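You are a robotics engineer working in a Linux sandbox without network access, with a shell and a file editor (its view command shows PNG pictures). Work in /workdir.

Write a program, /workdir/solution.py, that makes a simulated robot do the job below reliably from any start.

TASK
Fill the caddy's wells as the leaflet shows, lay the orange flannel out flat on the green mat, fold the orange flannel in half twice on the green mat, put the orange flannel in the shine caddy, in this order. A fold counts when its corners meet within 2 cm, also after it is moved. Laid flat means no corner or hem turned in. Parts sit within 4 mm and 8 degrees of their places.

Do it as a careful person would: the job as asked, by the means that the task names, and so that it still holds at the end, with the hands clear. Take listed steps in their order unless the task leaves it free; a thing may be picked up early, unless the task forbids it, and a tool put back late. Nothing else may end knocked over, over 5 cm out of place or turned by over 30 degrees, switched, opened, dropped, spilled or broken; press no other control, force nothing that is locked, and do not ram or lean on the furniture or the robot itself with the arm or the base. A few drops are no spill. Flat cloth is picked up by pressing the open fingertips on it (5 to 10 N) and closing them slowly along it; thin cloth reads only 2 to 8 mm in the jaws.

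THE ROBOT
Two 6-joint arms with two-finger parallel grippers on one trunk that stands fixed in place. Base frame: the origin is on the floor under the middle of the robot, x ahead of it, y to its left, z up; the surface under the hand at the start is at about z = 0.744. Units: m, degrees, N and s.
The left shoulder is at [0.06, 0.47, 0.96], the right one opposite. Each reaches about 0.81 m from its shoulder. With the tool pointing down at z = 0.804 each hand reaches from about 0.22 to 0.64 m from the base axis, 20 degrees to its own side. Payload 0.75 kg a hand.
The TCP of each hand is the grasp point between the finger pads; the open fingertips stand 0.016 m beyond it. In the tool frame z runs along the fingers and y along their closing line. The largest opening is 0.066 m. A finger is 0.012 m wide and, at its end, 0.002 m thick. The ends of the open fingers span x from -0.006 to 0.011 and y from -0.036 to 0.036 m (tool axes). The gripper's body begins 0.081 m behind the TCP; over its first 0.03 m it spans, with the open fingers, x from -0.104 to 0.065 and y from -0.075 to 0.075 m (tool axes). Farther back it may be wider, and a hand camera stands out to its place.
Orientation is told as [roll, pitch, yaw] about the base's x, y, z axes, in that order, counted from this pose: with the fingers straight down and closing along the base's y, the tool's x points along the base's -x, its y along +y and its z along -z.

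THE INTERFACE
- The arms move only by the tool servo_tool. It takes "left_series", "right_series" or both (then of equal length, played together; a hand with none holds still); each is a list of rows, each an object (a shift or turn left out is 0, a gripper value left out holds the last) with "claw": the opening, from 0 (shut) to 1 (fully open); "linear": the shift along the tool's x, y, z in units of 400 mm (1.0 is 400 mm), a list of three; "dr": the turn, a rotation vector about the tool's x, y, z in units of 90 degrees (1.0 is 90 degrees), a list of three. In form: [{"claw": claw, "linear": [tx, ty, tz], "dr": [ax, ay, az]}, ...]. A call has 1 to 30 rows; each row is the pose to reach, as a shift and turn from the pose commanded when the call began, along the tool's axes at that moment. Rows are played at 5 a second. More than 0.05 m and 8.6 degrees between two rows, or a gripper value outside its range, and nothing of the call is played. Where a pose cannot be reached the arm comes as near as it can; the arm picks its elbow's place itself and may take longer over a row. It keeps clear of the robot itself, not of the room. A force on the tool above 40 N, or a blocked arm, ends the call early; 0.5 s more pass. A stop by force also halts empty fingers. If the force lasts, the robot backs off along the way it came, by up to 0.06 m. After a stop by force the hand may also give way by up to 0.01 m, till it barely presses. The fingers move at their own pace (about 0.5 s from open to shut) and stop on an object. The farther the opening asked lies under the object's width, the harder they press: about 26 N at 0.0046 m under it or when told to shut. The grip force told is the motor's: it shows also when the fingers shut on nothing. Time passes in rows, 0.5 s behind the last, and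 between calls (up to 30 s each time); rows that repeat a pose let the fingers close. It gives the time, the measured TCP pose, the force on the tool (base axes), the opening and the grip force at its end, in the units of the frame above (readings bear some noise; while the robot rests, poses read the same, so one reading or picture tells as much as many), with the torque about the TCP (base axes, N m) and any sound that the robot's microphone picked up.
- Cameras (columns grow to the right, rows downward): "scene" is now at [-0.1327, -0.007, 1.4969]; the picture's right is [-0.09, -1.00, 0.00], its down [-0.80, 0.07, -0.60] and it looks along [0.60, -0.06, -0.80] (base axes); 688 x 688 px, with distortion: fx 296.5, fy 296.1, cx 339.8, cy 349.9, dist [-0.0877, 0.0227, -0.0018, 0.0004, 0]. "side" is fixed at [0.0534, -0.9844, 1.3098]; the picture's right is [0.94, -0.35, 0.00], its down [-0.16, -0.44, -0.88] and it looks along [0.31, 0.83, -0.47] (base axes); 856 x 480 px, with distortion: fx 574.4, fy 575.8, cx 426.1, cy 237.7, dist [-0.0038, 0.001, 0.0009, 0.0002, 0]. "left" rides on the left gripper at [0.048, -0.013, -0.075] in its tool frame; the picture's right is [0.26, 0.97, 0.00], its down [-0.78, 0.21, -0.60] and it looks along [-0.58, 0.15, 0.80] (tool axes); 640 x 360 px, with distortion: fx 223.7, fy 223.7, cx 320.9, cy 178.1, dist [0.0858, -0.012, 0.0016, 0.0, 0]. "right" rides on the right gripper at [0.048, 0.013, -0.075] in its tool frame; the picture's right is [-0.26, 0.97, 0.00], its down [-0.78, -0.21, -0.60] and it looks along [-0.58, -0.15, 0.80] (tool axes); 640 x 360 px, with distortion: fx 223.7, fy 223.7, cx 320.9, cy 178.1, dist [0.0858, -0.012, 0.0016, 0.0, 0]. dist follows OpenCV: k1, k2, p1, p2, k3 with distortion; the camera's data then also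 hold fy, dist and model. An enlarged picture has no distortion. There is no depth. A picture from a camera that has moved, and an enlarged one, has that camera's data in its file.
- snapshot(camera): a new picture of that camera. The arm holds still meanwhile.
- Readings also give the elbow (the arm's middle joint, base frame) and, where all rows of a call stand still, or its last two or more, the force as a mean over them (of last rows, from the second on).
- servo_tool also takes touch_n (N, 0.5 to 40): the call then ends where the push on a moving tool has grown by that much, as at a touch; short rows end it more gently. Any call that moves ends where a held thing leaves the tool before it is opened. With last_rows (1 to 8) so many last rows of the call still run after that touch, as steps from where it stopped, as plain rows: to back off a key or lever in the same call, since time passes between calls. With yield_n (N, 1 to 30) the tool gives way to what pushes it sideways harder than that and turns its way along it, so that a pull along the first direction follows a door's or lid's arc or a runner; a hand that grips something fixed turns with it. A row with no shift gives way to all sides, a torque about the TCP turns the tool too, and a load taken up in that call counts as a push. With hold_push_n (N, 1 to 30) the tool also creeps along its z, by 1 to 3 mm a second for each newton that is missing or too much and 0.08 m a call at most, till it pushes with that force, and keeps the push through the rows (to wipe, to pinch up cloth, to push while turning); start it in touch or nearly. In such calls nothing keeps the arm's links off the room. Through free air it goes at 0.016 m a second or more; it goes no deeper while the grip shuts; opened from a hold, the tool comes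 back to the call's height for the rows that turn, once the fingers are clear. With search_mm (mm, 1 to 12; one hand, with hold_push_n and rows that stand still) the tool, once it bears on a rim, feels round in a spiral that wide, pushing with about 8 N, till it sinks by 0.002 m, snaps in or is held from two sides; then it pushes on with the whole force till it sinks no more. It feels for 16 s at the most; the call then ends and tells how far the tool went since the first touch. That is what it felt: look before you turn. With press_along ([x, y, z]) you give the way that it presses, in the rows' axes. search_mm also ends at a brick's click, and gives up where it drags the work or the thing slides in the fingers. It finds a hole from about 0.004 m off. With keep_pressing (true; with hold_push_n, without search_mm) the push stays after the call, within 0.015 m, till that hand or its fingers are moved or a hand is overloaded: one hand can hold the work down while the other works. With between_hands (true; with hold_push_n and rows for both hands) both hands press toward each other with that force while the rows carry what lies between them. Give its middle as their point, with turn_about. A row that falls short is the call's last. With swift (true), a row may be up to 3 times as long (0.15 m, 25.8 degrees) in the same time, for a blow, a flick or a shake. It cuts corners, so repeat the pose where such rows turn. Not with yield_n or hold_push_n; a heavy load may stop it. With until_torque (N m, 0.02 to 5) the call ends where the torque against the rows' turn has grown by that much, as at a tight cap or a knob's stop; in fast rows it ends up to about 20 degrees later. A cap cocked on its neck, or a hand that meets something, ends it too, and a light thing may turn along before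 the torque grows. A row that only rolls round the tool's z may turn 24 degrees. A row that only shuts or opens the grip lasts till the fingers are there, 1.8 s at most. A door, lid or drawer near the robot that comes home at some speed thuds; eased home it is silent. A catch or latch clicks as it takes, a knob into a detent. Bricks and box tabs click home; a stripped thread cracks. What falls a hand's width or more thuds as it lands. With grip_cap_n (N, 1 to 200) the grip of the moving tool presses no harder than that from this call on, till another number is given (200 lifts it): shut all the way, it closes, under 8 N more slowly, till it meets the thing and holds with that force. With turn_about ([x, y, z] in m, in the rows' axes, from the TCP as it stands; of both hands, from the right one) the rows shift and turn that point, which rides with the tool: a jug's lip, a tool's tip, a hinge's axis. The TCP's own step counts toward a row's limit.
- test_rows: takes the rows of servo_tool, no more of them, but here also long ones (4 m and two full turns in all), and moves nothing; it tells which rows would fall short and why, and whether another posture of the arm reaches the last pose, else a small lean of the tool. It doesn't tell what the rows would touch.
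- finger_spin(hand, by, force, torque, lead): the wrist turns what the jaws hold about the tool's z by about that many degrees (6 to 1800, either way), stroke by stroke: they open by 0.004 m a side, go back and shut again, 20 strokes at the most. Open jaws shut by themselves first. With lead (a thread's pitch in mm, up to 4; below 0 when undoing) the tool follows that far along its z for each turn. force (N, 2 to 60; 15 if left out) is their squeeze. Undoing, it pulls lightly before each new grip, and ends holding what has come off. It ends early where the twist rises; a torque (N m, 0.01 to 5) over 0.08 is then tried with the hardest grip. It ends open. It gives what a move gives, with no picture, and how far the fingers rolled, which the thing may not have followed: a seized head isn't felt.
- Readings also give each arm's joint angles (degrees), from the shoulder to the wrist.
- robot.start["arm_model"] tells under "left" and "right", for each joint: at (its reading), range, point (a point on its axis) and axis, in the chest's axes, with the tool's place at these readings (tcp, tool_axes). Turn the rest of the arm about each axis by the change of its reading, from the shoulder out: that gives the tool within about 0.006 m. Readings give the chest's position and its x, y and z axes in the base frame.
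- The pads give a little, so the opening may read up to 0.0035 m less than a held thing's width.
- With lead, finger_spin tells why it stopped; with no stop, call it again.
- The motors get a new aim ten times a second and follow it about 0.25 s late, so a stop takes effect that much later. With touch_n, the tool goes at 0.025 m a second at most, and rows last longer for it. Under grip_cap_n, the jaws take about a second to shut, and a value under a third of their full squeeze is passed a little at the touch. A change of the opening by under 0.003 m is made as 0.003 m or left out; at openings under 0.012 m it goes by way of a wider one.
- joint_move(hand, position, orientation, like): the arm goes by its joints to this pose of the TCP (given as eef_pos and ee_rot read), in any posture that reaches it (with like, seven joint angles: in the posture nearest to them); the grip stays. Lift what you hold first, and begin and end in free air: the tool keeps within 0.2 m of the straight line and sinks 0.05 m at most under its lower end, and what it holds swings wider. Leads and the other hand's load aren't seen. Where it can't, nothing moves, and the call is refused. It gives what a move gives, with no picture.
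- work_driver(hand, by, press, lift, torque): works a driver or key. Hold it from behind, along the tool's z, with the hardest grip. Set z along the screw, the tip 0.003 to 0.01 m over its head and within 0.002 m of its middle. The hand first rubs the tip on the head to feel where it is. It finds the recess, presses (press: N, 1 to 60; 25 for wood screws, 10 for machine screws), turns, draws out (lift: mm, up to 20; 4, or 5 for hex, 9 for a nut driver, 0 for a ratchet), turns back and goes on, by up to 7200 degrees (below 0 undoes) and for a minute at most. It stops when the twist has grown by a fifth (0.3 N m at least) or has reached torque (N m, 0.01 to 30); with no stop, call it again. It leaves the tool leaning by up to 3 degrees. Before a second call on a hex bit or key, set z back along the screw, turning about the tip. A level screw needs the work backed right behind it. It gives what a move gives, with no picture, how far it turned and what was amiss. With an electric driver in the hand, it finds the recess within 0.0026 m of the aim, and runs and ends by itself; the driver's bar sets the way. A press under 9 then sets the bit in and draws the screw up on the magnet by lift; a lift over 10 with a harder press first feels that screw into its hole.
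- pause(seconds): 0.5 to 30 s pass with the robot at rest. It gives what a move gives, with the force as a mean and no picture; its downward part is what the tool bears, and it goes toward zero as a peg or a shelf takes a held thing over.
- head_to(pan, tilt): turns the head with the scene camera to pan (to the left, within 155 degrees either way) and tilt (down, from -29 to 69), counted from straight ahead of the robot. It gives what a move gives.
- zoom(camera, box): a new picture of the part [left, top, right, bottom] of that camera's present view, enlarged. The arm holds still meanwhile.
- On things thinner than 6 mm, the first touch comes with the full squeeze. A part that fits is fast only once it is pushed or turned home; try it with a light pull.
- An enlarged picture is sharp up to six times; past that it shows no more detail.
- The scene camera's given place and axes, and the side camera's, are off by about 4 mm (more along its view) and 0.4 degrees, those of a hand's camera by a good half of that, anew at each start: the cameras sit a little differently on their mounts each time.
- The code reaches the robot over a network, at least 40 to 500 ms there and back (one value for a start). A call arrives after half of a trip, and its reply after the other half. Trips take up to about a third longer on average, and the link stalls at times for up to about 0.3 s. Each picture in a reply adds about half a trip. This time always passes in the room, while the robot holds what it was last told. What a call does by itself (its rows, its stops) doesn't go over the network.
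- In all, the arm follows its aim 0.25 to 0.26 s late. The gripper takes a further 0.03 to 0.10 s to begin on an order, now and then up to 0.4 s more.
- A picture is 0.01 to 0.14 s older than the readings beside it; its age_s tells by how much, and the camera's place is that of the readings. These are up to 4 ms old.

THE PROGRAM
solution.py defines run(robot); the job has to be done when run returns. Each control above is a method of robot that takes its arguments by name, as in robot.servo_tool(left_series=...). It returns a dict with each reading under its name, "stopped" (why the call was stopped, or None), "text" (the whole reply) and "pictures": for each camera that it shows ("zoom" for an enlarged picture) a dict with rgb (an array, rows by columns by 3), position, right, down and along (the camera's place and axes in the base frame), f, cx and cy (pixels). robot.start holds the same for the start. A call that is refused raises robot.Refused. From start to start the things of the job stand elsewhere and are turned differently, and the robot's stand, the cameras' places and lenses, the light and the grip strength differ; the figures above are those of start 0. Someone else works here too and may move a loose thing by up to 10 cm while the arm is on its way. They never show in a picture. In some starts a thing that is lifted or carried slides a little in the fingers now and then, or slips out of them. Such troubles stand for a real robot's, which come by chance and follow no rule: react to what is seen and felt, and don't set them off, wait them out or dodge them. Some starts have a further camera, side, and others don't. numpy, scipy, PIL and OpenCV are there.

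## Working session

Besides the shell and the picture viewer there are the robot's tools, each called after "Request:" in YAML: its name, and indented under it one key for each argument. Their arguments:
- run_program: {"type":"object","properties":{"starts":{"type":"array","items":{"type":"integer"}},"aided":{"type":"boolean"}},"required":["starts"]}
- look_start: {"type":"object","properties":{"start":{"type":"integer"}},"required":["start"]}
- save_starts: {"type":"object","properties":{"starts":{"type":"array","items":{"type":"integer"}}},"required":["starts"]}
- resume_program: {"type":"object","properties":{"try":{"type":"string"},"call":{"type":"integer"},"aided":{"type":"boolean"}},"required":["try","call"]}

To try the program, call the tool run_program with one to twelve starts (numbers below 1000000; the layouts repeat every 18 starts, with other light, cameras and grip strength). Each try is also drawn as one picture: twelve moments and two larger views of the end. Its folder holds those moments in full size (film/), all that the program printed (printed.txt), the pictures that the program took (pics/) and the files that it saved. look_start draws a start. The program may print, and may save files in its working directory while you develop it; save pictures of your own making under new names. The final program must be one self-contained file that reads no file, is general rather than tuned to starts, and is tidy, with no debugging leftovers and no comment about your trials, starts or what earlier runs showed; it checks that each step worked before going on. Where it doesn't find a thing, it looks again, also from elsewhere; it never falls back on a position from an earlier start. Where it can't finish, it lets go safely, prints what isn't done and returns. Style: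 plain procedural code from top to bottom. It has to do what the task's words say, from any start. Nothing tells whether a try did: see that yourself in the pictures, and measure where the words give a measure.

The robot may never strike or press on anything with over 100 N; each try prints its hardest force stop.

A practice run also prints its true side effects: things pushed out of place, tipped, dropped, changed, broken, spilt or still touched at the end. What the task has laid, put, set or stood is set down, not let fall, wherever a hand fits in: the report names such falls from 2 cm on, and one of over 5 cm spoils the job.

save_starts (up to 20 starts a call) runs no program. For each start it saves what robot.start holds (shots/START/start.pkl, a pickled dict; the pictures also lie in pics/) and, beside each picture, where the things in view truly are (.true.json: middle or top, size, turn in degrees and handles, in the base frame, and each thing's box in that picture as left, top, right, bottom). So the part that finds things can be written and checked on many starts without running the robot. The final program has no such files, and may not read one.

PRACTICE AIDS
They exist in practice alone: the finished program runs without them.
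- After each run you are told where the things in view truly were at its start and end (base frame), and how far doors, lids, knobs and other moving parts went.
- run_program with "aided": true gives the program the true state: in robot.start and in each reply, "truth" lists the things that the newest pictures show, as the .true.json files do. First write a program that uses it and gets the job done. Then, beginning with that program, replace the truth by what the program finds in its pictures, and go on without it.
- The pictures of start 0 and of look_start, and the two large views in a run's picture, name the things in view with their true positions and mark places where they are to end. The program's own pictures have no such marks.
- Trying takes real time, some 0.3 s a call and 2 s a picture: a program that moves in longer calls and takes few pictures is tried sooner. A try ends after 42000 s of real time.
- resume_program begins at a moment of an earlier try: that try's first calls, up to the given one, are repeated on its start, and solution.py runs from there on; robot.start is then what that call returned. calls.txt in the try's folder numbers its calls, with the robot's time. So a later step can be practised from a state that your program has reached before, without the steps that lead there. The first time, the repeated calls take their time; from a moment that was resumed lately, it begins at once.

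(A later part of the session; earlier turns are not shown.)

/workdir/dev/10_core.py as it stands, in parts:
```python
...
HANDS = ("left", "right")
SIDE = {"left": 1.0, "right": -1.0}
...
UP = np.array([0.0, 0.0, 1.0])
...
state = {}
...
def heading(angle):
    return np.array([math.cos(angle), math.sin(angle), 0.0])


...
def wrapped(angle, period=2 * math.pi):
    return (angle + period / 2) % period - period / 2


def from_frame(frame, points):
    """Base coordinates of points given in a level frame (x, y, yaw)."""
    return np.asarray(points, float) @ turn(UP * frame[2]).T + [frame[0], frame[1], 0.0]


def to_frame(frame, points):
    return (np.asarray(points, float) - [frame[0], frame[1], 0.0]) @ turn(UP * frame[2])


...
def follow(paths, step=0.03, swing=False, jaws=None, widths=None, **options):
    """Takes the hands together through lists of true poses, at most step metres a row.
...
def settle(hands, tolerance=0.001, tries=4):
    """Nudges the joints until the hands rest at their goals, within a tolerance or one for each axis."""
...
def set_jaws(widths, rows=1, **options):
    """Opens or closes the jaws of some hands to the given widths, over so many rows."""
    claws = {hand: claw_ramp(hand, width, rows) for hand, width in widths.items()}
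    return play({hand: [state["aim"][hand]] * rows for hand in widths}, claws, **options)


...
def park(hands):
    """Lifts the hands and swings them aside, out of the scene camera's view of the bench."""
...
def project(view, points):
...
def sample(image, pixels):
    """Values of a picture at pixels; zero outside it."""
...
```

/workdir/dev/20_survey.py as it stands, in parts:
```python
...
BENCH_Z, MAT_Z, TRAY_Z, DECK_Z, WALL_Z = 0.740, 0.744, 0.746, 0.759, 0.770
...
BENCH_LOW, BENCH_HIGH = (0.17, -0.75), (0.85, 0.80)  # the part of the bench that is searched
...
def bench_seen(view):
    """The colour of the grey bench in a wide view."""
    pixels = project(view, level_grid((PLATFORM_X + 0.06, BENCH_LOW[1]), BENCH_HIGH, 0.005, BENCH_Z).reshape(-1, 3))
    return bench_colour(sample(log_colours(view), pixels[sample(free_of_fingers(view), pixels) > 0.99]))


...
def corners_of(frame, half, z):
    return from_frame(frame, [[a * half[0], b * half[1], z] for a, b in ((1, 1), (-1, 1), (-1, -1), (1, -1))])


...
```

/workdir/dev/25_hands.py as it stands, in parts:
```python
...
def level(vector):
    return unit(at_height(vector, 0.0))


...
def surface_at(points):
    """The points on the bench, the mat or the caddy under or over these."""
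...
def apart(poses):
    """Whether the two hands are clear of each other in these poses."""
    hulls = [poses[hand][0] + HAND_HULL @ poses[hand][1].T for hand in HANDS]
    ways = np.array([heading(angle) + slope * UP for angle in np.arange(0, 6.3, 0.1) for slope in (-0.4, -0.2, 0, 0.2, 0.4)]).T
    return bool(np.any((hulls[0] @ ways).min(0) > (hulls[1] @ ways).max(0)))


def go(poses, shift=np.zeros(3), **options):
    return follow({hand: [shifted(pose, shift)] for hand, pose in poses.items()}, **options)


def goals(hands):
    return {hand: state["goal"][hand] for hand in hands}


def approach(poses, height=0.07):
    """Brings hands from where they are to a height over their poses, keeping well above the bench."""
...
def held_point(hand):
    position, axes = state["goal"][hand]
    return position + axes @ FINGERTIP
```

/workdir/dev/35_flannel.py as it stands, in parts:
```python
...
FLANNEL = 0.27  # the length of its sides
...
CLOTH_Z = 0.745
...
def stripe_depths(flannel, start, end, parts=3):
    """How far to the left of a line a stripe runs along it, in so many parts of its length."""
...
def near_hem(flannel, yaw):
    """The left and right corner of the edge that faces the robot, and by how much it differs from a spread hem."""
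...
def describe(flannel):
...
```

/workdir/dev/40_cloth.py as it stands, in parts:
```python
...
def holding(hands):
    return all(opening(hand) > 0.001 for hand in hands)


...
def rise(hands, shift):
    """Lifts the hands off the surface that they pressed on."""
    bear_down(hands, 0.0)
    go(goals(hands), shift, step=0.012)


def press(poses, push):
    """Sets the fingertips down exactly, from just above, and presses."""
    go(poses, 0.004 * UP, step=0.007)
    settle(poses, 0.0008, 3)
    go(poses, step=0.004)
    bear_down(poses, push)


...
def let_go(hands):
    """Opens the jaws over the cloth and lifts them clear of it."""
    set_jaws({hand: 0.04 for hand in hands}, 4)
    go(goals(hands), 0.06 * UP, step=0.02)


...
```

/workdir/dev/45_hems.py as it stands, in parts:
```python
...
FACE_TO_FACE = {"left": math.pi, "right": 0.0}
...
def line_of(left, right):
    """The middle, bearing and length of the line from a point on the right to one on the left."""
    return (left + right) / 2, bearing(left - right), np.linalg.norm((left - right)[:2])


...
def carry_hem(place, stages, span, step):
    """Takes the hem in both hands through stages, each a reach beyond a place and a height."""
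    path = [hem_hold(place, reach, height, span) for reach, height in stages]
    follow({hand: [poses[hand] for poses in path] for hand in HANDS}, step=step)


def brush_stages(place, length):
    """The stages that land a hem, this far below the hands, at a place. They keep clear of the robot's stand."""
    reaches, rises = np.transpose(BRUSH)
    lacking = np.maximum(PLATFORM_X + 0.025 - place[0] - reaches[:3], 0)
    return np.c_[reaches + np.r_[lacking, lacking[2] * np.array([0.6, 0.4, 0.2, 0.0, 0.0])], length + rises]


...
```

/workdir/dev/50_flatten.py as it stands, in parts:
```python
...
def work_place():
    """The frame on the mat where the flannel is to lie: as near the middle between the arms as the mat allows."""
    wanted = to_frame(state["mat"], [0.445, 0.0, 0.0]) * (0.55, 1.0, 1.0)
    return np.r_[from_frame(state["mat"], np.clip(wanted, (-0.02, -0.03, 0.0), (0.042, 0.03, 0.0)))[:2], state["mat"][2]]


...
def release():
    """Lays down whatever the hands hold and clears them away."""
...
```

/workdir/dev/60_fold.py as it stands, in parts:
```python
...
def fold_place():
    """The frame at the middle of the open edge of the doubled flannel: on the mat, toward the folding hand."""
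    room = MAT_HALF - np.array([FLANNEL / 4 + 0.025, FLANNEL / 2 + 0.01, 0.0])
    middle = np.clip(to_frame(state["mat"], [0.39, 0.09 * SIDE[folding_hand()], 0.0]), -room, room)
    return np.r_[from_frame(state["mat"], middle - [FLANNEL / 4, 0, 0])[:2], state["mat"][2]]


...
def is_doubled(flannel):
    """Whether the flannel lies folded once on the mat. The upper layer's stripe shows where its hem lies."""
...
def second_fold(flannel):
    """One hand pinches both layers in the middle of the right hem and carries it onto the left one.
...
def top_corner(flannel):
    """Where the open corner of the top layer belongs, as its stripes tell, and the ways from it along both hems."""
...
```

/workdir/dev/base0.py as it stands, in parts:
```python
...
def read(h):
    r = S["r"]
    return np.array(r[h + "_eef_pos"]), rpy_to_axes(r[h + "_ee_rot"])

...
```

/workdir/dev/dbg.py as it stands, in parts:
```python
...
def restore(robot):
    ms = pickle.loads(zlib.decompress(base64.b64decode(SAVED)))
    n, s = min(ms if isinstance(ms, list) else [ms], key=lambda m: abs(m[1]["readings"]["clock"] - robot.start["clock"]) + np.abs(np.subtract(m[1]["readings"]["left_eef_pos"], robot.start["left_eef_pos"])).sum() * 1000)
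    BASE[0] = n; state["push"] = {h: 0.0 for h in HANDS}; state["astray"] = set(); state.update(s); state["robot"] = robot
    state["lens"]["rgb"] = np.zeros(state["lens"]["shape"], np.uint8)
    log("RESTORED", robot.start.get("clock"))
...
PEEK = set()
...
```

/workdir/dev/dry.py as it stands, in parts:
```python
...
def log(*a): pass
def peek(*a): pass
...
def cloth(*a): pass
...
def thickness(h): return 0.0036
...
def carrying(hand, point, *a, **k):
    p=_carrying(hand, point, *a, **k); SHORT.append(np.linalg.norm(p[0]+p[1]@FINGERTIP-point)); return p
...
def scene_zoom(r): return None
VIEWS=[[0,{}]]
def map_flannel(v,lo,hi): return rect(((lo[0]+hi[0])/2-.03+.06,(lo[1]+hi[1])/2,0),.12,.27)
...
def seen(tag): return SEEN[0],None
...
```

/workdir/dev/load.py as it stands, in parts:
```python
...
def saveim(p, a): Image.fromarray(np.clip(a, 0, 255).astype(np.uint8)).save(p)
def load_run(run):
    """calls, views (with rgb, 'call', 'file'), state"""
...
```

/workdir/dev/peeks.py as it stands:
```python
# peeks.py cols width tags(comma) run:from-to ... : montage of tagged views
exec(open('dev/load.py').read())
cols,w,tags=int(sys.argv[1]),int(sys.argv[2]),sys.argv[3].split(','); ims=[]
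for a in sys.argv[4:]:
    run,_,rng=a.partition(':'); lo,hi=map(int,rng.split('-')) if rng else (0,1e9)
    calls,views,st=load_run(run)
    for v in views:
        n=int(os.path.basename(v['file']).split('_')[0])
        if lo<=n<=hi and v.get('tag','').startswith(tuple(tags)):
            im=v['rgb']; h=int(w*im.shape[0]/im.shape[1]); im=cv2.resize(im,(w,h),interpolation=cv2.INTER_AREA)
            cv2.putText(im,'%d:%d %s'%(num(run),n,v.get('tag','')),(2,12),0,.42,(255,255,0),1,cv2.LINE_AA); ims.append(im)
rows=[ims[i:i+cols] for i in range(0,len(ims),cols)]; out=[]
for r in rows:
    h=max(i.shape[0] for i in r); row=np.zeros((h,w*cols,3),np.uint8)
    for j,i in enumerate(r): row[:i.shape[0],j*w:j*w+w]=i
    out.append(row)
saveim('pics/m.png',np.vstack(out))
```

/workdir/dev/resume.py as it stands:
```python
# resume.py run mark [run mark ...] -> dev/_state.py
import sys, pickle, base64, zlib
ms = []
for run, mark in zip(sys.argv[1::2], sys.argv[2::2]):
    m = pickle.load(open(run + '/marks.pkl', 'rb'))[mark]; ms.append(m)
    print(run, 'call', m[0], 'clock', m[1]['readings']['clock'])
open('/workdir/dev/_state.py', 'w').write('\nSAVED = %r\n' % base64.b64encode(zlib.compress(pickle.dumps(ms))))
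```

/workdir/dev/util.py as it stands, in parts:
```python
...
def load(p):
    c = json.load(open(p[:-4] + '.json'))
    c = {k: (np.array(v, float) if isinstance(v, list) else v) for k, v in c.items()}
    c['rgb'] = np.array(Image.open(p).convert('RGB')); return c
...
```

```bash
cd /workdir; cat > dev/x_face.py <<'E'

STRIPE = 0.061
TAKEN = 0.015  # how deep the jaws take a raised hem

def hem_frame(flannel, left, right):
    """The frame at the middle of the hem between two corners, were it flat, as the stripes tell."""
    along = level(right - left)
    inward = np.cross(UP, along)
    depths = stripe_depths(flannel, left, right)
    first, last = (left + share * (right - left) + (depth - STRIPE) * inward for share, depth in ((0.2, depths[0]), (0.8, depths[2])))
    sides = (stripe_depths(flannel, left + 0.095 * inward, left + 0.015 * inward, 1)[0],
             stripe_depths(flannel, right + 0.015 * inward, right + 0.095 * inward, 1)[0])
    log("HEMFRAME", np.round(1000 * depths), np.round(1000 * np.array(sides)), "between %.0f" % (1000 * (np.linalg.norm(right - left) - sum(sides))))
    middle, across, _ = line_of(first, last)
    return np.r_[(middle + (sides[0] - sides[1]) / 2 * along)[:2], across - math.pi / 2]


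def twist(centre, place, angle):
    """Both hands press on the flat flannel and turn it about its middle, which moves from a centre to a place."""
    paths = {}
    for hand in HANDS:
        paths[hand] = []
        for share in np.linspace(0, 1, 5):
            swing = (share - 0.5) * angle
            point = surface_at(np.r_[centre[:2] + share * (place[:2] - centre[:2]), 0.0] + 0.1 * heading(SIDE[hand] * math.pi / 2 + swing))
            paths[hand].append(carrying(hand, point + 0.004 * UP, -SIDE[hand] * 0.9 + swing, least=10))
    first = {hand: path[0] for hand, path in paths.items()}
    log("TWIST apart", [apart({h: paths[h][k] for h in HANDS}) for k in range(5)], "lean", [round(math.degrees(math.acos(-p[1][2, 2]))) for h in HANDS for p in paths[h][::2]])
    if held_point("left")[2] > 0.9:
        approach(first)
    go(first, 0.03 * UP, step=0.03, jaws=0.0)
    press(first, 4.0)
    follow({hand: path[1:] for hand, path in paths.items()}, step=0.008)
    rise(HANDS, 0.035 * UP)


def turn_round(flannel, place):
    frame = flannel["frame"]
    total = wrapped(place[2] - frame[2] + math.pi)
    for k in range(3):
        twist(frame if k == 0 else place, place, total / 3)
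    park(HANDS)


def hem_hold(place, reach, height, span, roll=0.0):
    middle, across = from_frame(place, [reach, 0.0, MAT_Z + height]), place[2] + math.pi / 2
    for least in range(0, 50, 6):
        poses = {hand: carrying(hand, middle + SIDE[hand] * span / 2 * heading(across), across + FACE_TO_FACE[hand],
                                14 * heading(across + FACE_TO_FACE[hand]) + roll * heading(place[2]), least) for hand in HANDS}
        if apart(poses):
            break
    return poses


def face_fold(flannel, span=0.222, roll=28.0, width=0.024):
    global HANGING
    hem, place = hem_frame(flannel, *near_hem(flannel, state["mat"][2])[:2]), fold_place()
    log("HEM at", hem, "place", place)
    out, up = width / 2 * math.cos(math.radians(roll)), width / 2 * math.sin(math.radians(roll))
    poses = hem_hold(hem, TAKEN - 0.025 + out, 0.004 + up, span, roll)
    approach(poses)
    go(poses, 0.02 * UP, step=0.02, jaws=width)
    go(poses, 0.003 * UP, step=0.007)
    settle(HANDS, 0.0008, 3)
    go(hem_hold(hem, TAKEN + out, 0.004 + up, span, roll), step=0.004)
    peek(HANDS, "push")
    go(hem_hold(hem, TAKEN, 0.004, span, roll), step=0.002, jaws=0.0)
    set_jaws({hand: 0.0 for hand in HANDS})
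    peek(HANDS, "shut"); cloth("shut")
    go(hem_hold(hem, TAKEN + 0.01, 0.03, span, roll / 2), step=0.012)
    peek(HANDS, "up")
    log("HEM", ["%.4f" % thickness(hand) for hand in HANDS])
    if not holding(HANDS):
        let_go(HANDS)
        return
    HANGING = 0.252
    reach, height = brush_stages(place, HANGING)[0]
    peeled = np.r_[from_frame(hem, [0.06, 0, 0])[:2], hem[2]]
    way = np.r_[from_frame(place, [reach, 0.0, 0.0])[:2] - peeled[:2], wrapped(place[2] - peeled[2])]
    path = [hem_hold(peeled, 0.0, 0.18, span)] + [hem_hold(peeled + share * way, 0.0, height, span) for share in np.linspace(0, 1, 5)]
    follow({hand: [poses[hand] for poses in path] for hand in HANDS}, step=0.025)
    region = corners_of(np.r_[from_frame(place, [0.03, 0, 0])[:2], place[2]], (0.1, FLANNEL / 2 + 0.05), CLOTH_Z)
    for count, lower in enumerate((0.0, 0.007, -0.005, 0.014)):
        stages = brush_stages(place, HANGING - lower)
        if count:
            carry_hem(place, [(0.09, stages[0, 1])], span, 0.03)
        carry_hem(place, stages[:2], span, 0.025)
        carry_hem(place, stages[2:], span, 0.06)
        flannel = map_flannel(scene_zoom(region), region.min(0), region.max(0))
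        VIEWS[-1][1]["tag"] = "look free"; cloth("free")
        left, right, flaw = near_hem(flannel, place[2])
        free = hem_frame(flannel, left, right)
        log("FREE", to_frame(place, np.r_[free[:2], 0]), "%.3f" % wrapped(free[2] - place[2]), "flaw %.3f" % flaw, state["why"])
        if state["why"][:3].max() < 14 and state["why"][3:6].min() > -17:
            break
    HANGING = 0.24
    path = [hem_hold(free, r, h, span, a * roll) for r, h, a in ((0.1, 0.08, 0.3), (0.06, 0.048, 0.7), (0.035, 0.028, 1.0), (TAKEN + 0.006, 0.018, 1.0))]
    follow({hand: [poses[hand] for poses in path] for hand in HANDS}, step=0.014)
    settle(HANDS, 0.001, 2)
    go(hem_hold(free, TAKEN, 0.009, span, roll), step=0.004)
    peek(HANDS, "laid")
    go(hem_hold(free, TAKEN - 0.004, 0.014, span, roll), step=0.002, jaws=0.022)
    go(hem_hold(free, TAKEN - 0.025, 0.03, span, roll), step=0.007)
    go(goals(HANDS), 0.04 * UP, step=0.02)
E
cat > dev/e51.py <<'E'

@guarded
def run(robot):
    restore(robot)
    f = seen("look round9")[0]
    if "spun" not in state:
        w = work_place()
        turn_round(f, np.r_[np.clip(w[0], 0.43, 0.46), w[1], w[2]])
        state["spun"] = True
        f = seen("look round spun")[0]
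    PEEK.update(["push", "shut", "up", "laid"])
    face_fold(f)
    PEEK.clear()
    release()
    f = seen("look first_fold")[0]
    is_doubled(f)
    second_fold(f)
    release()
    f = seen("look second_fold")[0]
    top_corner(f)
E
python3 dev/resume.py runs/101_start9 "look round3"; dev/build.sh dev/_state.py dev/x_face.py dev/e51.py; cat dev/build.sh; sed -n 1,60p dev/dry.py
```

```text
runs/101_start9 call 294 clock 451.0
2522 solution.py
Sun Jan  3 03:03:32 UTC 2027
#!/bin/bash
# build.sh exp.py -> dev build with logging; build.sh -> final
cd /workdir
if [ -n "$1" ]; then cat dev/[1-8][0-9]_*.py dev/dbg.py "$@" > solution.py; else cat dev/[1-9][0-9]_*.py > solution.py; fi
python3 -m py_compile solution.py && wc -l solution.py; date
# kinematic dry run of the cloth steps on all mats
exec(open('/workdir/dev/load.py').read())
exec([l for l in open('/workdir/dev/dbg.py') if l.startswith('STYLE')][0])
def log(*a): pass
def peek(*a): pass
def show(*a): pass
def mark(*a): pass
def cloth(*a): pass
def hand_view(*a): pass
def cloth_now(): return np.zeros((4,3))
TRACE=[]; W={h:0.066 for h in HANDS}; CLASH=[]
def play(aims, claws=None, **o):
    for h,p in aims.items():
        for pose in p: TRACE.append((h,joints_of(h,*pose),pose))
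        state['aim'][h]=p[-1]
        if claws and h in claws: W[h]=max(claws[h][-1]*FULL_OPENING,0.003)
    CLASH.append(not apart(state['goal']))
    return {'stopped':None}
def hand_pose(h): return state['goal'][h]
def opening(h): return W[h]
def thickness(h): return 0.0036
def reset_aim(h): pass
def take_stock(h): pass
def covered(p): return 0
def shortfall(*a): return 0.015
def find_caddy(w): pass
_carrying=carrying; SHORT=[]
def carrying(hand, point, *a, **k):
    p=_carrying(hand, point, *a, **k); SHORT.append(np.linalg.norm(p[0]+p[1]@FINGERTIP-point)); return p
def setup(n, seed=0):
    t=truth_of(n); m=t['green mat']['top']; rng=np.random.default_rng(seed)
    state.update(mat=np.array([m[0],m[1],0.0]),caddy=np.array([m[0]-.01,m[1]-.325,0.0]),errors={h:np.r_[rng.normal(0,.03,6)*(seed>0),np.zeros(24)] for h in HANDS},trim={h:np.zeros(6) for h in HANDS},going={h:np.zeros(6) for h in HANDS},goal={},aim={},slant={h:0. for h in HANDS},push={h:0. for h in HANDS},astray=set())
    for h in HANDS:
        W[h]=0.066
        f=math.radians(35)*SIDE[h]; state['goal'][h]=state['aim'][h]=(at_height(SHOULDER[h]+.27*heading(f),1.06),tool_axes(f))
def report(tag):
    out=''
    for h in HANDS:
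        q=np.degrees([x[1] for x in TRACE if x[0]==h])
        if len(q): out+=' %s q2<%3.0f q4 %4.0f..%3.0f q5 %3.0f..%3.0f q6 %4.0f..%3.0f j%3.0f x%.3f'%(h[0],q[:,1].max(),q[:,3].min(),q[:,3].max(),q[:,4].min(),q[:,4].max(),q[:,5].min(),q[:,5].max(),np.abs(np.diff(q,axis=0)).max(),min(x[2][0][0] for x in TRACE if x[0]==h))
    print(tag,out,'short %.0f'%(1000*max(SHORT,default=0)),'clash',sum(CLASH)); TRACE.clear(); SHORT.clear(); CLASH.clear()
def rect(frame,d,w):
    g=level_grid(np.array(frame[:2])-.22,np.array(frame[:2])+.22,CELL,CLOTH_Z); l=np.abs(to_frame(frame,g))
    return describe({'grid':g,'mask':(l[...,0]<d/2)&(l[...,1]<w/2),'stripes':1.0*(np.abs(l[...,0]-d/2+.064)<.002),'warmth':l[...,0]*0+1.3})
def scene_zoom(r): return None
VIEWS=[[0,{}]]
def map_flannel(v,lo,hi): return rect(((lo[0]+hi[0])/2-.03+.06,(lo[1]+hi[1])/2,0),.12,.27)
_pr=pressing; PIT=[]
def pressing(hand,point,facing,pitch=0,*a):
    p=_pr(hand,point,facing,pitch,*a); PIT.append(None if p is None else round(np.degrees(attitude(p[1])[1])@heading(facing))); return p
def quarter():
    x,y,yaw=fold_place(); return rect((x+.0675,y+.0675,yaw),.135,.135)
SEEN=[None]
def seen(tag): return SEEN[0],None
MATS=(0,1,5,11,16)
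if __name__=='__main__':
  for name in sys.argv[2:]:
    for n in MATS:
        setup(n,int(sys.argv[1]))
        try:
```

Request:
resume_program:
  try: "101_start9"
  call: 294
  aided: true

```text
start 9: the program ran to its end; ended at 596 s after 93 calls; force stops 0; side effects: none; picture: runs/102_start9/film.png
truly, at the start (base frame, m): wax tin middle [0.348, 0.399, 0.753], turned 103.0 degrees; dauber middle [0.3, 0.301, 0.779], turned 110.0 degrees; cream jar middle [0.374, 0.479, 0.764], turned -29.0 degrees; edge dye bottle middle [0.424, 0.316, 0.777], turned 65.0 degrees; orange flannel middle [0.589, 0.411, 0.756], its own corners [[0.614, 0.402, 0.741], [0.597, 0.319, 0.741], [0.643, 0.329, 0.742], [0.491, 0.436, 0.741]], 34% lying open; green mat top [0.445, 0.065, 0.744], turned -90.0 degrees; caddy top [0.475, -0.26, 0.746], turned -90.0 degrees; shine caddy middle [0.435, -0.26, 0.756], turned -90.0 degrees; steel shank middle [0.38, 0.673, 0.76], turned 0.0 degrees; heel dowel middle [0.473, 0.675, 0.769], turned 0.0 degrees; heel dowel middle [0.518, 0.675, 0.769], turned 0.0 degrees; rubber top piece middle [0.344, 0.735, 0.762], turned 0.0 degrees
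truly, at the end (base frame, m): wax tin middle [0.332, -0.173, 0.759], turned 5.0 degrees; dauber middle [0.332, -0.237, 0.785], turned 94.0 degrees; cream jar middle [0.331, -0.295, 0.77], turned -92.0 degrees; edge dye bottle middle [0.331, -0.352, 0.783], turned 48.0 degrees; orange flannel middle [0.376, 0.175, 0.751], its own corners [[0.308, 0.244, 0.762], [0.304, 0.224, 0.768], [0.308, 0.238, 0.745], [0.341, 0.22, 0.746]], 26% lying open; green mat top [0.445, 0.065, 0.744], turned -90.0 degrees; caddy top [0.475, -0.259, 0.746], turned -90.0 degrees; steel shank middle [0.38, 0.673, 0.76], turned 0.0 degrees; rubber top piece middle [0.344, 0.735, 0.762], turned 0.0 degrees; heel dowel middle [0.473, 0.675, 0.769], turned 0.0 degrees; cork filler middle [0.447, 0.736, 0.76], turned 0.0 degrees; dark heel lift middle [0.344, 0.823, 0.761], turned 0.0 degrees; toe half middle [0.478, -0.698, 0.761], turned 0.0 degrees; heel dowel middle [0.518, 0.675, 0.769], turned 0.0 degrees; dark heel lift middle [0.444, 0.823, 0.761], turned 0.0 degrees; toe half middle [0.477, -0.782, 0.761], turned 0.0 degrees
```

```bash
cd /workdir; cut -c1-250 runs/102_start9/log.txt | grep -v MARK; python3 dev/peeks.py 4 400 "look round,s push,s shut,s up,look free,look laid,look first_fold,look second_fold" runs/102_start9
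```

```text
294 t451 RESTORED 451.5
296 t451 CLOTH look round9 A 1.056 S [275. 278. 272. 283.] G [4. 1. 2. 2.] N 3 [  2.   1.   2.  -3.  -2.  -2. 273.] 0.98 [[0.58, 0.171, 0.759], [0.318, 0.173, 0.747], [0.312, -0.1, 0.745], [0.583, -0.095, 0.758]] top 0.759 sides [0.266  0.2623 0.2731
296 t451 TWIST apart [False, False, False, False, False] lean [10, 10, 10, 10, 10, 10]
307 t471 TWIST apart [False, False, False, False, False] lean [10, 10, 10, 10, 10, 10]
317 t487 TWIST apart [False, False, False, False, False] lean [10, 10, 10, 10, 10, 10]
330 t508 CLOTH look round spun A 1.019 S [269. 271. 276. 278.] G [ 5.  2. 20.  2.] N 10 [  5.  10.  10.  -3.  -4.  -4. 274.] 0.98 [[0.293, -0.07, 0.759], [0.548, -0.121, 0.752], [0.608, 0.143, 0.745], [0.344, 0.192, 0.757]] top 0.759 sides [0.2669 0.
330 t508 HEMFRAME [61. 60. 60.] [61. 67.] between 146
330 t508 HEM at [ 0.3128  0.0657 -0.2149] place [0.3225 0.0899 0.0012]
337 t522    push left [0.3613 0.1651 0.7547] miss [-0.2 -3.5  1.1] lean 23 Fz 3.1 w 0.024 0.1
338 t522    push right [ 0.3105 -0.0484  0.7529] miss [-3.6 -0.2 -0.8] lean 31 Fz 7.3 w 0.0239 0.0
341 t526    shut left [0.3515 0.166  0.7499] miss [ 0.3 -4.8  1.8] lean 22 Fz 7.1 w 0.002 11.5
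342 t526    shut right [ 0.3093 -0.0501  0.7478] miss [ 5.4 -4.1 -0.2] lean 31 Fz 8.0 w 0.0019 6.7
343 t526 CLOTH shut 0.94 [[0.302, -0.073, 0.756], [0.548, -0.121, 0.752], [0.611, 0.143, 0.745], [0.352, 0.184, 0.753]] top 0.757 sides [0.2618 0.2507 0.2715 0.2623]
344 t528    up left [0.3624 0.1662 0.7763] miss [ 1.5 -2.5  2.2] lean 20 Fz -5.1 w 0.0019 11.5
345 t528    up right [ 0.3177 -0.0477  0.7749] miss [3.9 0.4 0.9] lean 20 Fz -6.2 w 0.0019 6.6
346 t528 HEM ['0.0022', '0.0020']
350 t537 CLOTH free 0.71 [[0.512, -0.047, 0.87], [0.321, -0.044, 0.745], [0.314, 0.229, 0.745], [0.493, 0.211, 0.863]] top 0.873 sides [0.2588 0.2283 0.2731 0.2151]
350 t537 HEMFRAME [62. 62. 61.] [62. 65.] between 146
350 t537 FREE [-0.0092  0.0038  0.    ] 0.021 flaw 0.003 [  2.   1.   3.  -2.  -2.  -3. 273.]
354 t544    laid left [0.3265 0.2037 0.7523] miss [ 0.6 -1.3 -0.7] lean 31 Fz 5.1 w 0.0024 12.1
354 t544    laid right [ 0.3316 -0.0176  0.7522] miss [ 0.9 -0.7 -0.8] lean 31 Fz 3.6 w 0.0019 6.3
355 t544 CLOTH laid 0.51 [[0.33, -0.043, 0.759], [0.324, -0.043, 0.745], [0.308, 0.231, 0.746], [0.341, 0.215, 0.745]] top 0.76 sides [0.2586 0.0152 0.2745 0.0367]
361 t555 CLOTH look first_fold A 0.549 S [282. 148. 275. 136.] G [1. 1. 1. 1.] N 16 [  1.   1.   2.  16.  12.   7. 275.] 0.51 [[0.326, -0.042, 0.755], [0.322, -0.043, 0.745], [0.307, 0.23, 0.745], [0.342, 0.214, 0.746]] top 0.76 sides [0.2567 0.0108 
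361 t555 PAIRS [ 11.  38. 257. 258. 273. 273.]
361 t555 DOUBLED [0.08  0.076 0.07 ]
369 t568    push left [ 0.3777 -0.0264  0.7469] miss [-0.4 -0.1 -1.3] lean 14 Fz 11.2 w 0.0555 0.4
371 t574    shut left [0.3699 0.0013 0.7477] miss [-5.9 -1.3 -0.5] lean 14 Fz 2.7 w 0.0031 24.2
373 t576    up left [0.3733 0.0136 0.7678] miss [-2.2  0.7 -0.4] lean 14 Fz -4.4 w 0.003 24.8
375 t578 THICK 0.0035 covered 0.00
375 t578 CLOTH lifted 0.38 [[0.32, 0.029, 0.812], [0.324, 0.026, 0.809], [0.308, 0.229, 0.745], [0.342, 0.211, 0.746]] top 0.833 sides [0.1948 0.0058 0.2135 0.0385]
379 t583 CLOTH laid 0.25 [[0.311, 0.173, 0.763], [0.315, 0.169, 0.76], [0.308, 0.23, 0.745], [0.342, 0.211, 0.746]] top 0.782 sides [0.0519 0.0064 0.0632 0.039 ]
379 t583 STRIPE 77
381 t585 CLOTH laid 0.25 [[0.309, 0.182, 0.763], [0.313, 0.178, 0.761], [0.308, 0.238, 0.745], [0.341, 0.22, 0.746]] top 0.782 sides [0.0525 0.006  0.0623 0.0376]
381 t585 STRIPE 68
382 t587    opened left [0.3617 0.2209 0.7596] miss [ 0.7 -1.9  1.5] lean 14 Fz -4.8 w 0.0405 0.1
387 t595 CLOTH look second_fold A 0.287 S [141. 145. 148. 144.] G [1. 9. 5. 5.] N 86 [ 10.   3.   7.  -5.  -3.   8. 147.] 0.26 [[0.308, 0.244, 0.762], [0.304, 0.224, 0.768], [0.308, 0.238, 0.745], [0.341, 0.22, 0.746]] top 0.776 sides [0.0438 0.0213 
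387 t595 PAIRS [18. 21. 27. 38. 43. 44.]
387 t595 TOP [80. 61.] [0.3054 0.2294 0.745 ]
```

View /workdir/pics/m.png

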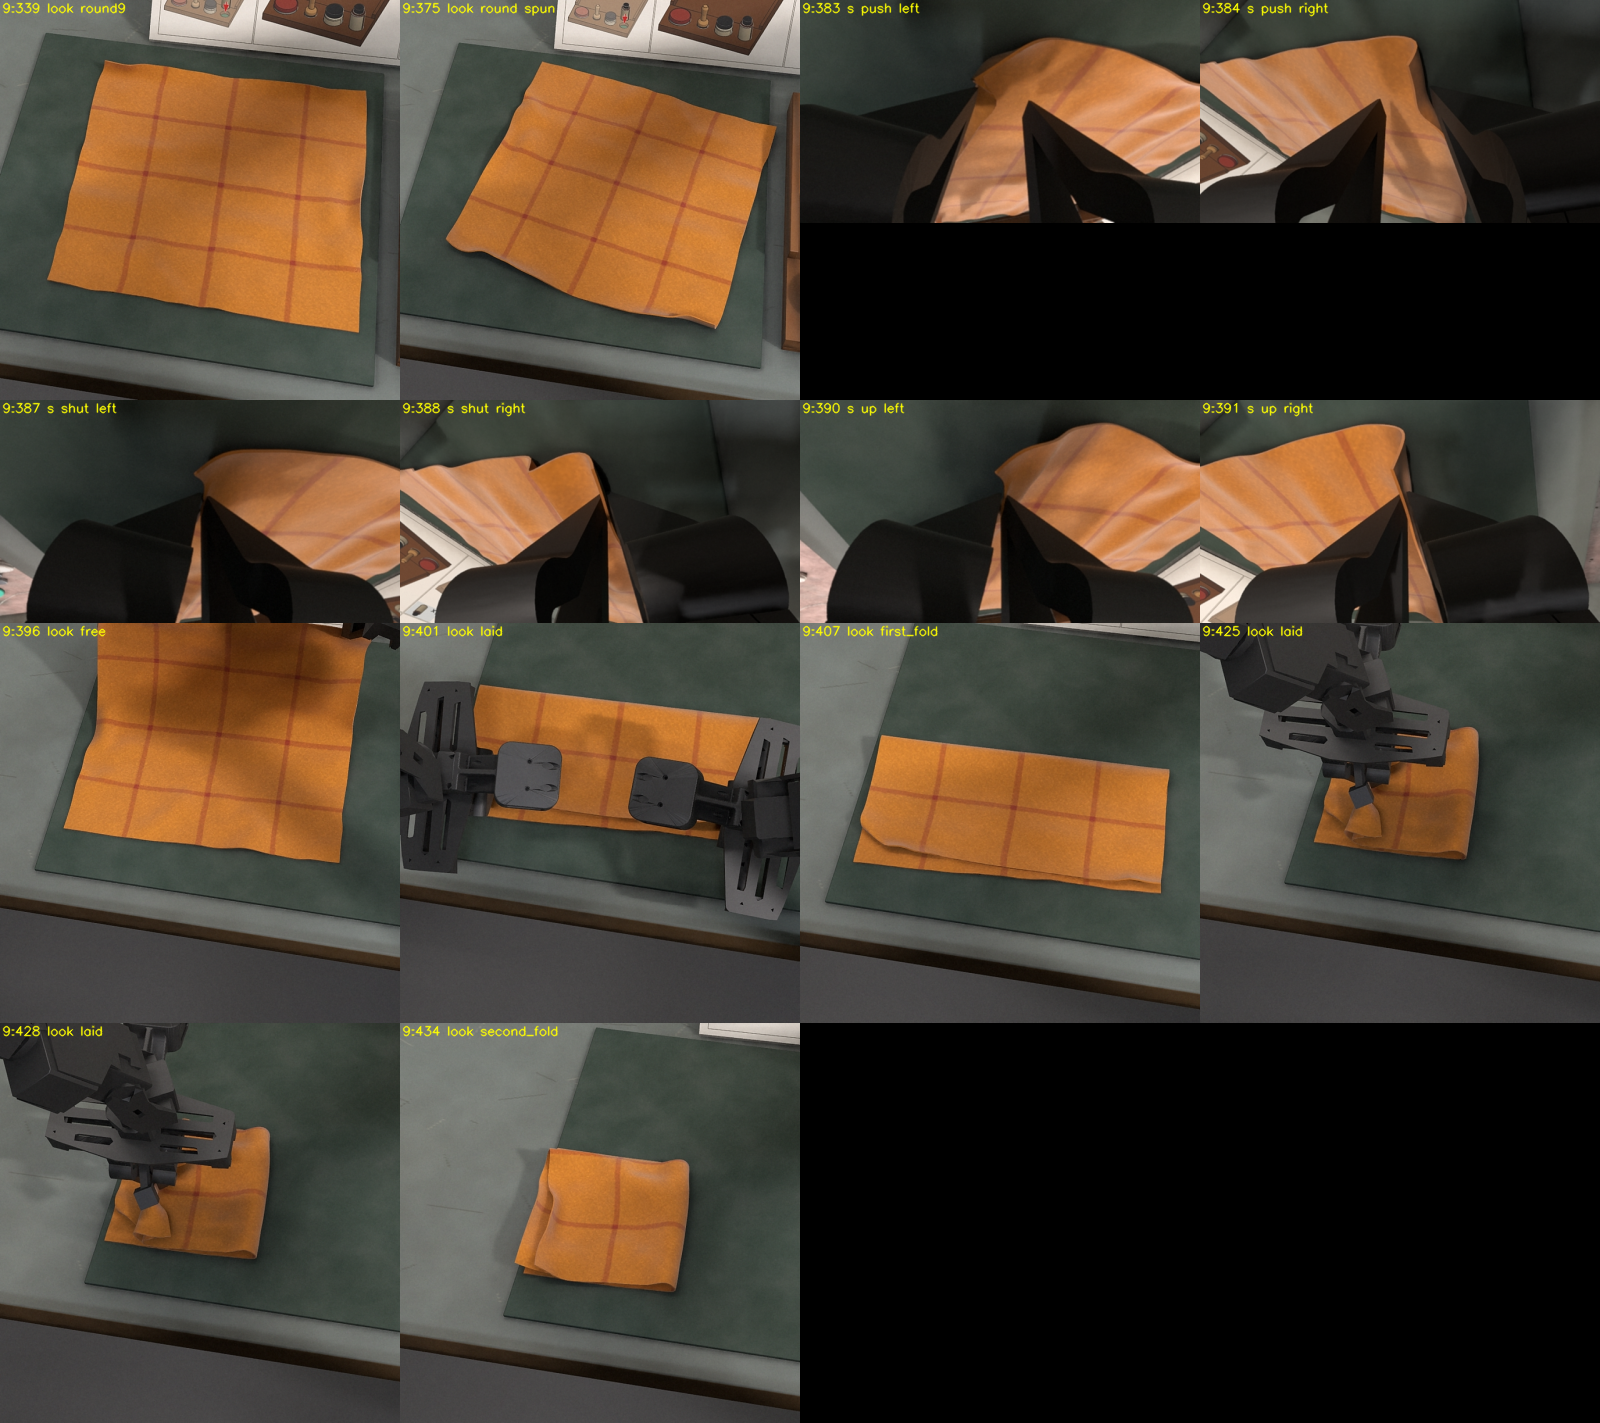

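```bash
cd /workdir
cat dev/t76.py; cat dev/load.py | head -40
```

```text
# t76.py runs... : stripe of the top layer before the release of fold 2, against the result
exec(open('dev/load.py').read())
def log(*a): pass
ims=[]
for run in sys.argv[1:]:
    calls,views,st=load_run(run); state.update(st)
    tag=lambda t:[i for i,v in enumerate(views) if v.get('tag','').startswith(t)]
    def fl(k):
        state['bench']=bench_seen(views[k-1]); r=map_flannel(views[k-1],BENCH_LOW,BENCH_HIGH,.003); p=r['grid'][r['mask']]
        return describe(map_flannel(views[k],p.min(0)-.025,p.max(0)+.025))
    f=fl(tag('look first_fold')[-1]); beside,target,corner,closed=f['box']
    ex,ey=level(beside-target),level(corner-target)
    out=[]
    for t in ('look laid','look opened','look second_fold','look crimped'):
        v=views[tag(t)[-1]]
        a,b=np.meshgrid(np.arange(-.02,.15,.001),np.arange(-.02,.16,.001),indexing='ij')
        pts=target+a[...,None]*ex+b[...,None]*ey+(0.012 if t!='look crimped' else .006)*UP
        w,r,g=tints_at(v,pts); r=r-np.median(r[w>.9])-.25*np.maximum(np.median(w[w>.9])-w,0); r=np.where(w>.5,r,np.nan)
        c=np.nan_to_num(np.clip(r[:,7:-7]-np.maximum(r[:,:-14],r[:,14:]),-.02,.15))
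        prof=c[25:95].mean(0); lo=50; k=lo+prof[lo:125].argmax(); 
        c2=np.nan_to_num(np.clip(r[7:-7]-np.maximum(r[:-14],r[14:]),-.02,.15)); prof2=c2[:,k+10:k+45].mean(1); j=45+prof2[45:110].argmax()
        out.append('%3d(%.2f) %3d(%.2f)'%(k+7-20,prof[k],j+7-20,prof2[j]))
        if t=='look laid': ims.append(cv2.resize(sample(v['rgb'],project(v,pts))[::-1],None,fx=2,fy=2))
    c=np.array(views[tag('look crimped')[-1]]['truth']['orange flannel']['own_corners'])+np.r_[st['mat'][:2]-np.array(views[-1]['truth']['green mat']['top'][:2]),0]
    c=c[np.argsort(c[:,2])]
    print(run[5:],' | '.join(out),' ',' '.join('(%3.0f %3.0f)'%(1000*(p-target)@ey,1000*(p-target)@ex) for p in c))
while len(ims)%5: ims.append(0*ims[0])
saveim('pics/m.png',np.vstack([np.hstack(ims[i:i+5]) for i in range(0,len(ims),5)]))
import glob, pickle, json, os, sys
for _f in sorted(glob.glob('/workdir/dev/[1-8][0-9]_*.py')): exec(compile(open(_f).read(), _f, 'exec'))
from PIL import Image
np.set_printoptions(precision=4, suppress=True, linewidth=220)
def saveim(p, a): Image.fromarray(np.clip(a, 0, 255).astype(np.uint8)).save(p)
def load_run(run):
    """calls, views (with rgb, 'call', 'file'), state"""
    calls, views, st = pickle.load(open(run + '/log.pkl', 'rb'))
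    fs = [f for f in sorted(glob.glob(run + '/pics/*.png'), key=lambda f: int(os.path.basename(f).split('_')[0])) if not os.path.basename(f).startswith('000')]
    out = []; fs = fs[len(fs) - len(views):]
    for (k, v), f in zip(views, fs):
        v = dict(v); v['rgb'] = np.array(Image.open(f).convert('RGB')); v['call'] = k; v['file'] = f; v.pop('colours', None); out.append(v)
    assert len(fs) == len(views), (len(fs), len(views))
    return calls, out, st
def truth_of(start):
    return {t['name']: t for t in json.load(open(f'/workdir/shots/{start % 18}/pics/000_scene.true.json'))['things']}
def num(run): return int(run.rstrip('/').split('start')[-1])
def tool_view(v):
    return placed(v, v['mount'][0], v['mount'][1])
def replay_aims(calls):
    """commanded pose per hand after each call (valid while no stops)"""
    aim={}; out=[]
    for name,args,rep in calls:
        if name=='joint_move':
            aim[args['hand']]=(np.array(args['position']),Rotation.from_euler('xyz',args['orientation'],degrees=True).as_matrix()@FINGERS_DOWN)
        if name=='servo_tool':
            for h in HANDS:
                if h+'_series' in args and h in aim:
                    r=args[h+'_series'][-1]; p,R=aim[h]
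                    aim[h]=(p+R@np.array(r.get('linear',[0,0,0]))*.4, R@turn(np.array(r.get('dr',[0,0,0]))*math.pi/2))
                    if rep['stopped'] or 'hold_push_n' in args: aim.pop(h)
        out.append(dict(aim))
    return out
def rep_pose(rep,h):
    return np.array(rep[h+'_eef_pos']),Rotation.from_euler('xyz',rep[h+'_ee_rot'],degrees=True).as_matrix()@FINGERS_DOWN
def jac(h,q):
    p,R=pose_of(h,q); J=np.zeros((6,6))
    for i in range(6):
        p2,R2=pose_of(h,q+np.eye(6)[i]*1e-5); J[:3,i]=(p2-p)/1e-5; J[3:,i]=turn_between(R,R2)/1e-5
    return J
```

```bash
cd /workdir; cat > dev/t81.py <<'E'
# after fold 1: body error (B's stripe against A's true corner) and flap error (B's corner against its stripe); rectified pictures
exec(open('dev/load.py').read())
def log(*a): pass
ims=[]
for run in sys.argv[1:]:
    calls,views,st=load_run(run); state.update(st)
    tag=lambda t:[i for i,v in enumerate(views) if v.get('tag','').startswith(t)]
    k=tag('look first_fold')[0]
    state['bench']=bench_seen(views[k-1]); r=map_flannel(views[k-1],BENCH_LOW,BENCH_HIGH,.003); p=r['grid'][r['mask']]
    f=describe(map_flannel(views[k],p.min(0)-.025,p.max(0)+.025))
    off=np.r_[st['mat'][:2]-np.array(views[-1]['truth']['green mat']['top'][:2]),0]
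    T=lambda i: np.array(views[i]['truth']['orange flannel']['own_corners'])+off
    c=T([i for i in tag('look round') if i<k][-1]); e=T(k); fr=T([i for i in tag('look free') if i<k][-1])
    o=np.argsort(c[:,0]); N=o[:2][np.argsort(-c[o[:2],1])]; F=o[2:][np.argsort(-c[o[2:],1])]
    l,r=f['box'][1:3]; inward=np.cross(UP,level(r-l)); d=stripe_depths(f,l,r,5)
    s=''
    for j,(dd,pt) in enumerate(((d[0],l),(d[-1],r))):
        nominal=(pt@inward+dd-.061)
        s+=' | body %3.0f (A moved %3.0f) flap %3.0f z %2.0f'%(1000*(nominal-e[F[j]]@inward),1000*(e-fr)[F[j]]@inward,1000*(e[N[j]]@inward-nominal),1000*e[N[j],2]-744)
    print('%-12s'%run[5:],s,np.round(1000*d))
    a,b=np.meshgrid(np.arange(-.02,.16,.0007),np.arange(-.015,.29,.0007),indexing='ij')
    pts=l+a[...,None]*inward+b[...,None]*level(r-l)
    im=sample(views[k]['rgb'],project(views[k],pts))[::-1].copy(); cv2.putText(im,run[5:],(3,12),0,.45,(255,255,0)); ims.append(im)
while len(ims)%4: ims.append(0*ims[0])
saveim('pics/m.png',np.vstack([np.hstack(ims[i:i+4]) for i in range(0,len(ims),4)]))
E
python3 dev/t81.py runs/100_* runs/101_start{3,5,7,9,11,12,14,19,22,26,31}
```

```text
100_start11   | body   5 (A moved   6) flap  -4 z 17 | body  11 (A moved -17) flap   7 z 17 [67. 71. 73. 74. 74.]
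100_start12   | body  -0 (A moved  -2) flap   4 z  6 | body   4 (A moved  -9) flap   8 z  8 [64. 66. 66. 66. 67.]Traceback (most recent call last):
  File "/workdir/dev/t81.py", line 8, in <module>
    k=tag('look first_fold')[0]
      ~~~~~~~~~~~~~~~~~~~~~~^^^
IndexError: list index out of range
```

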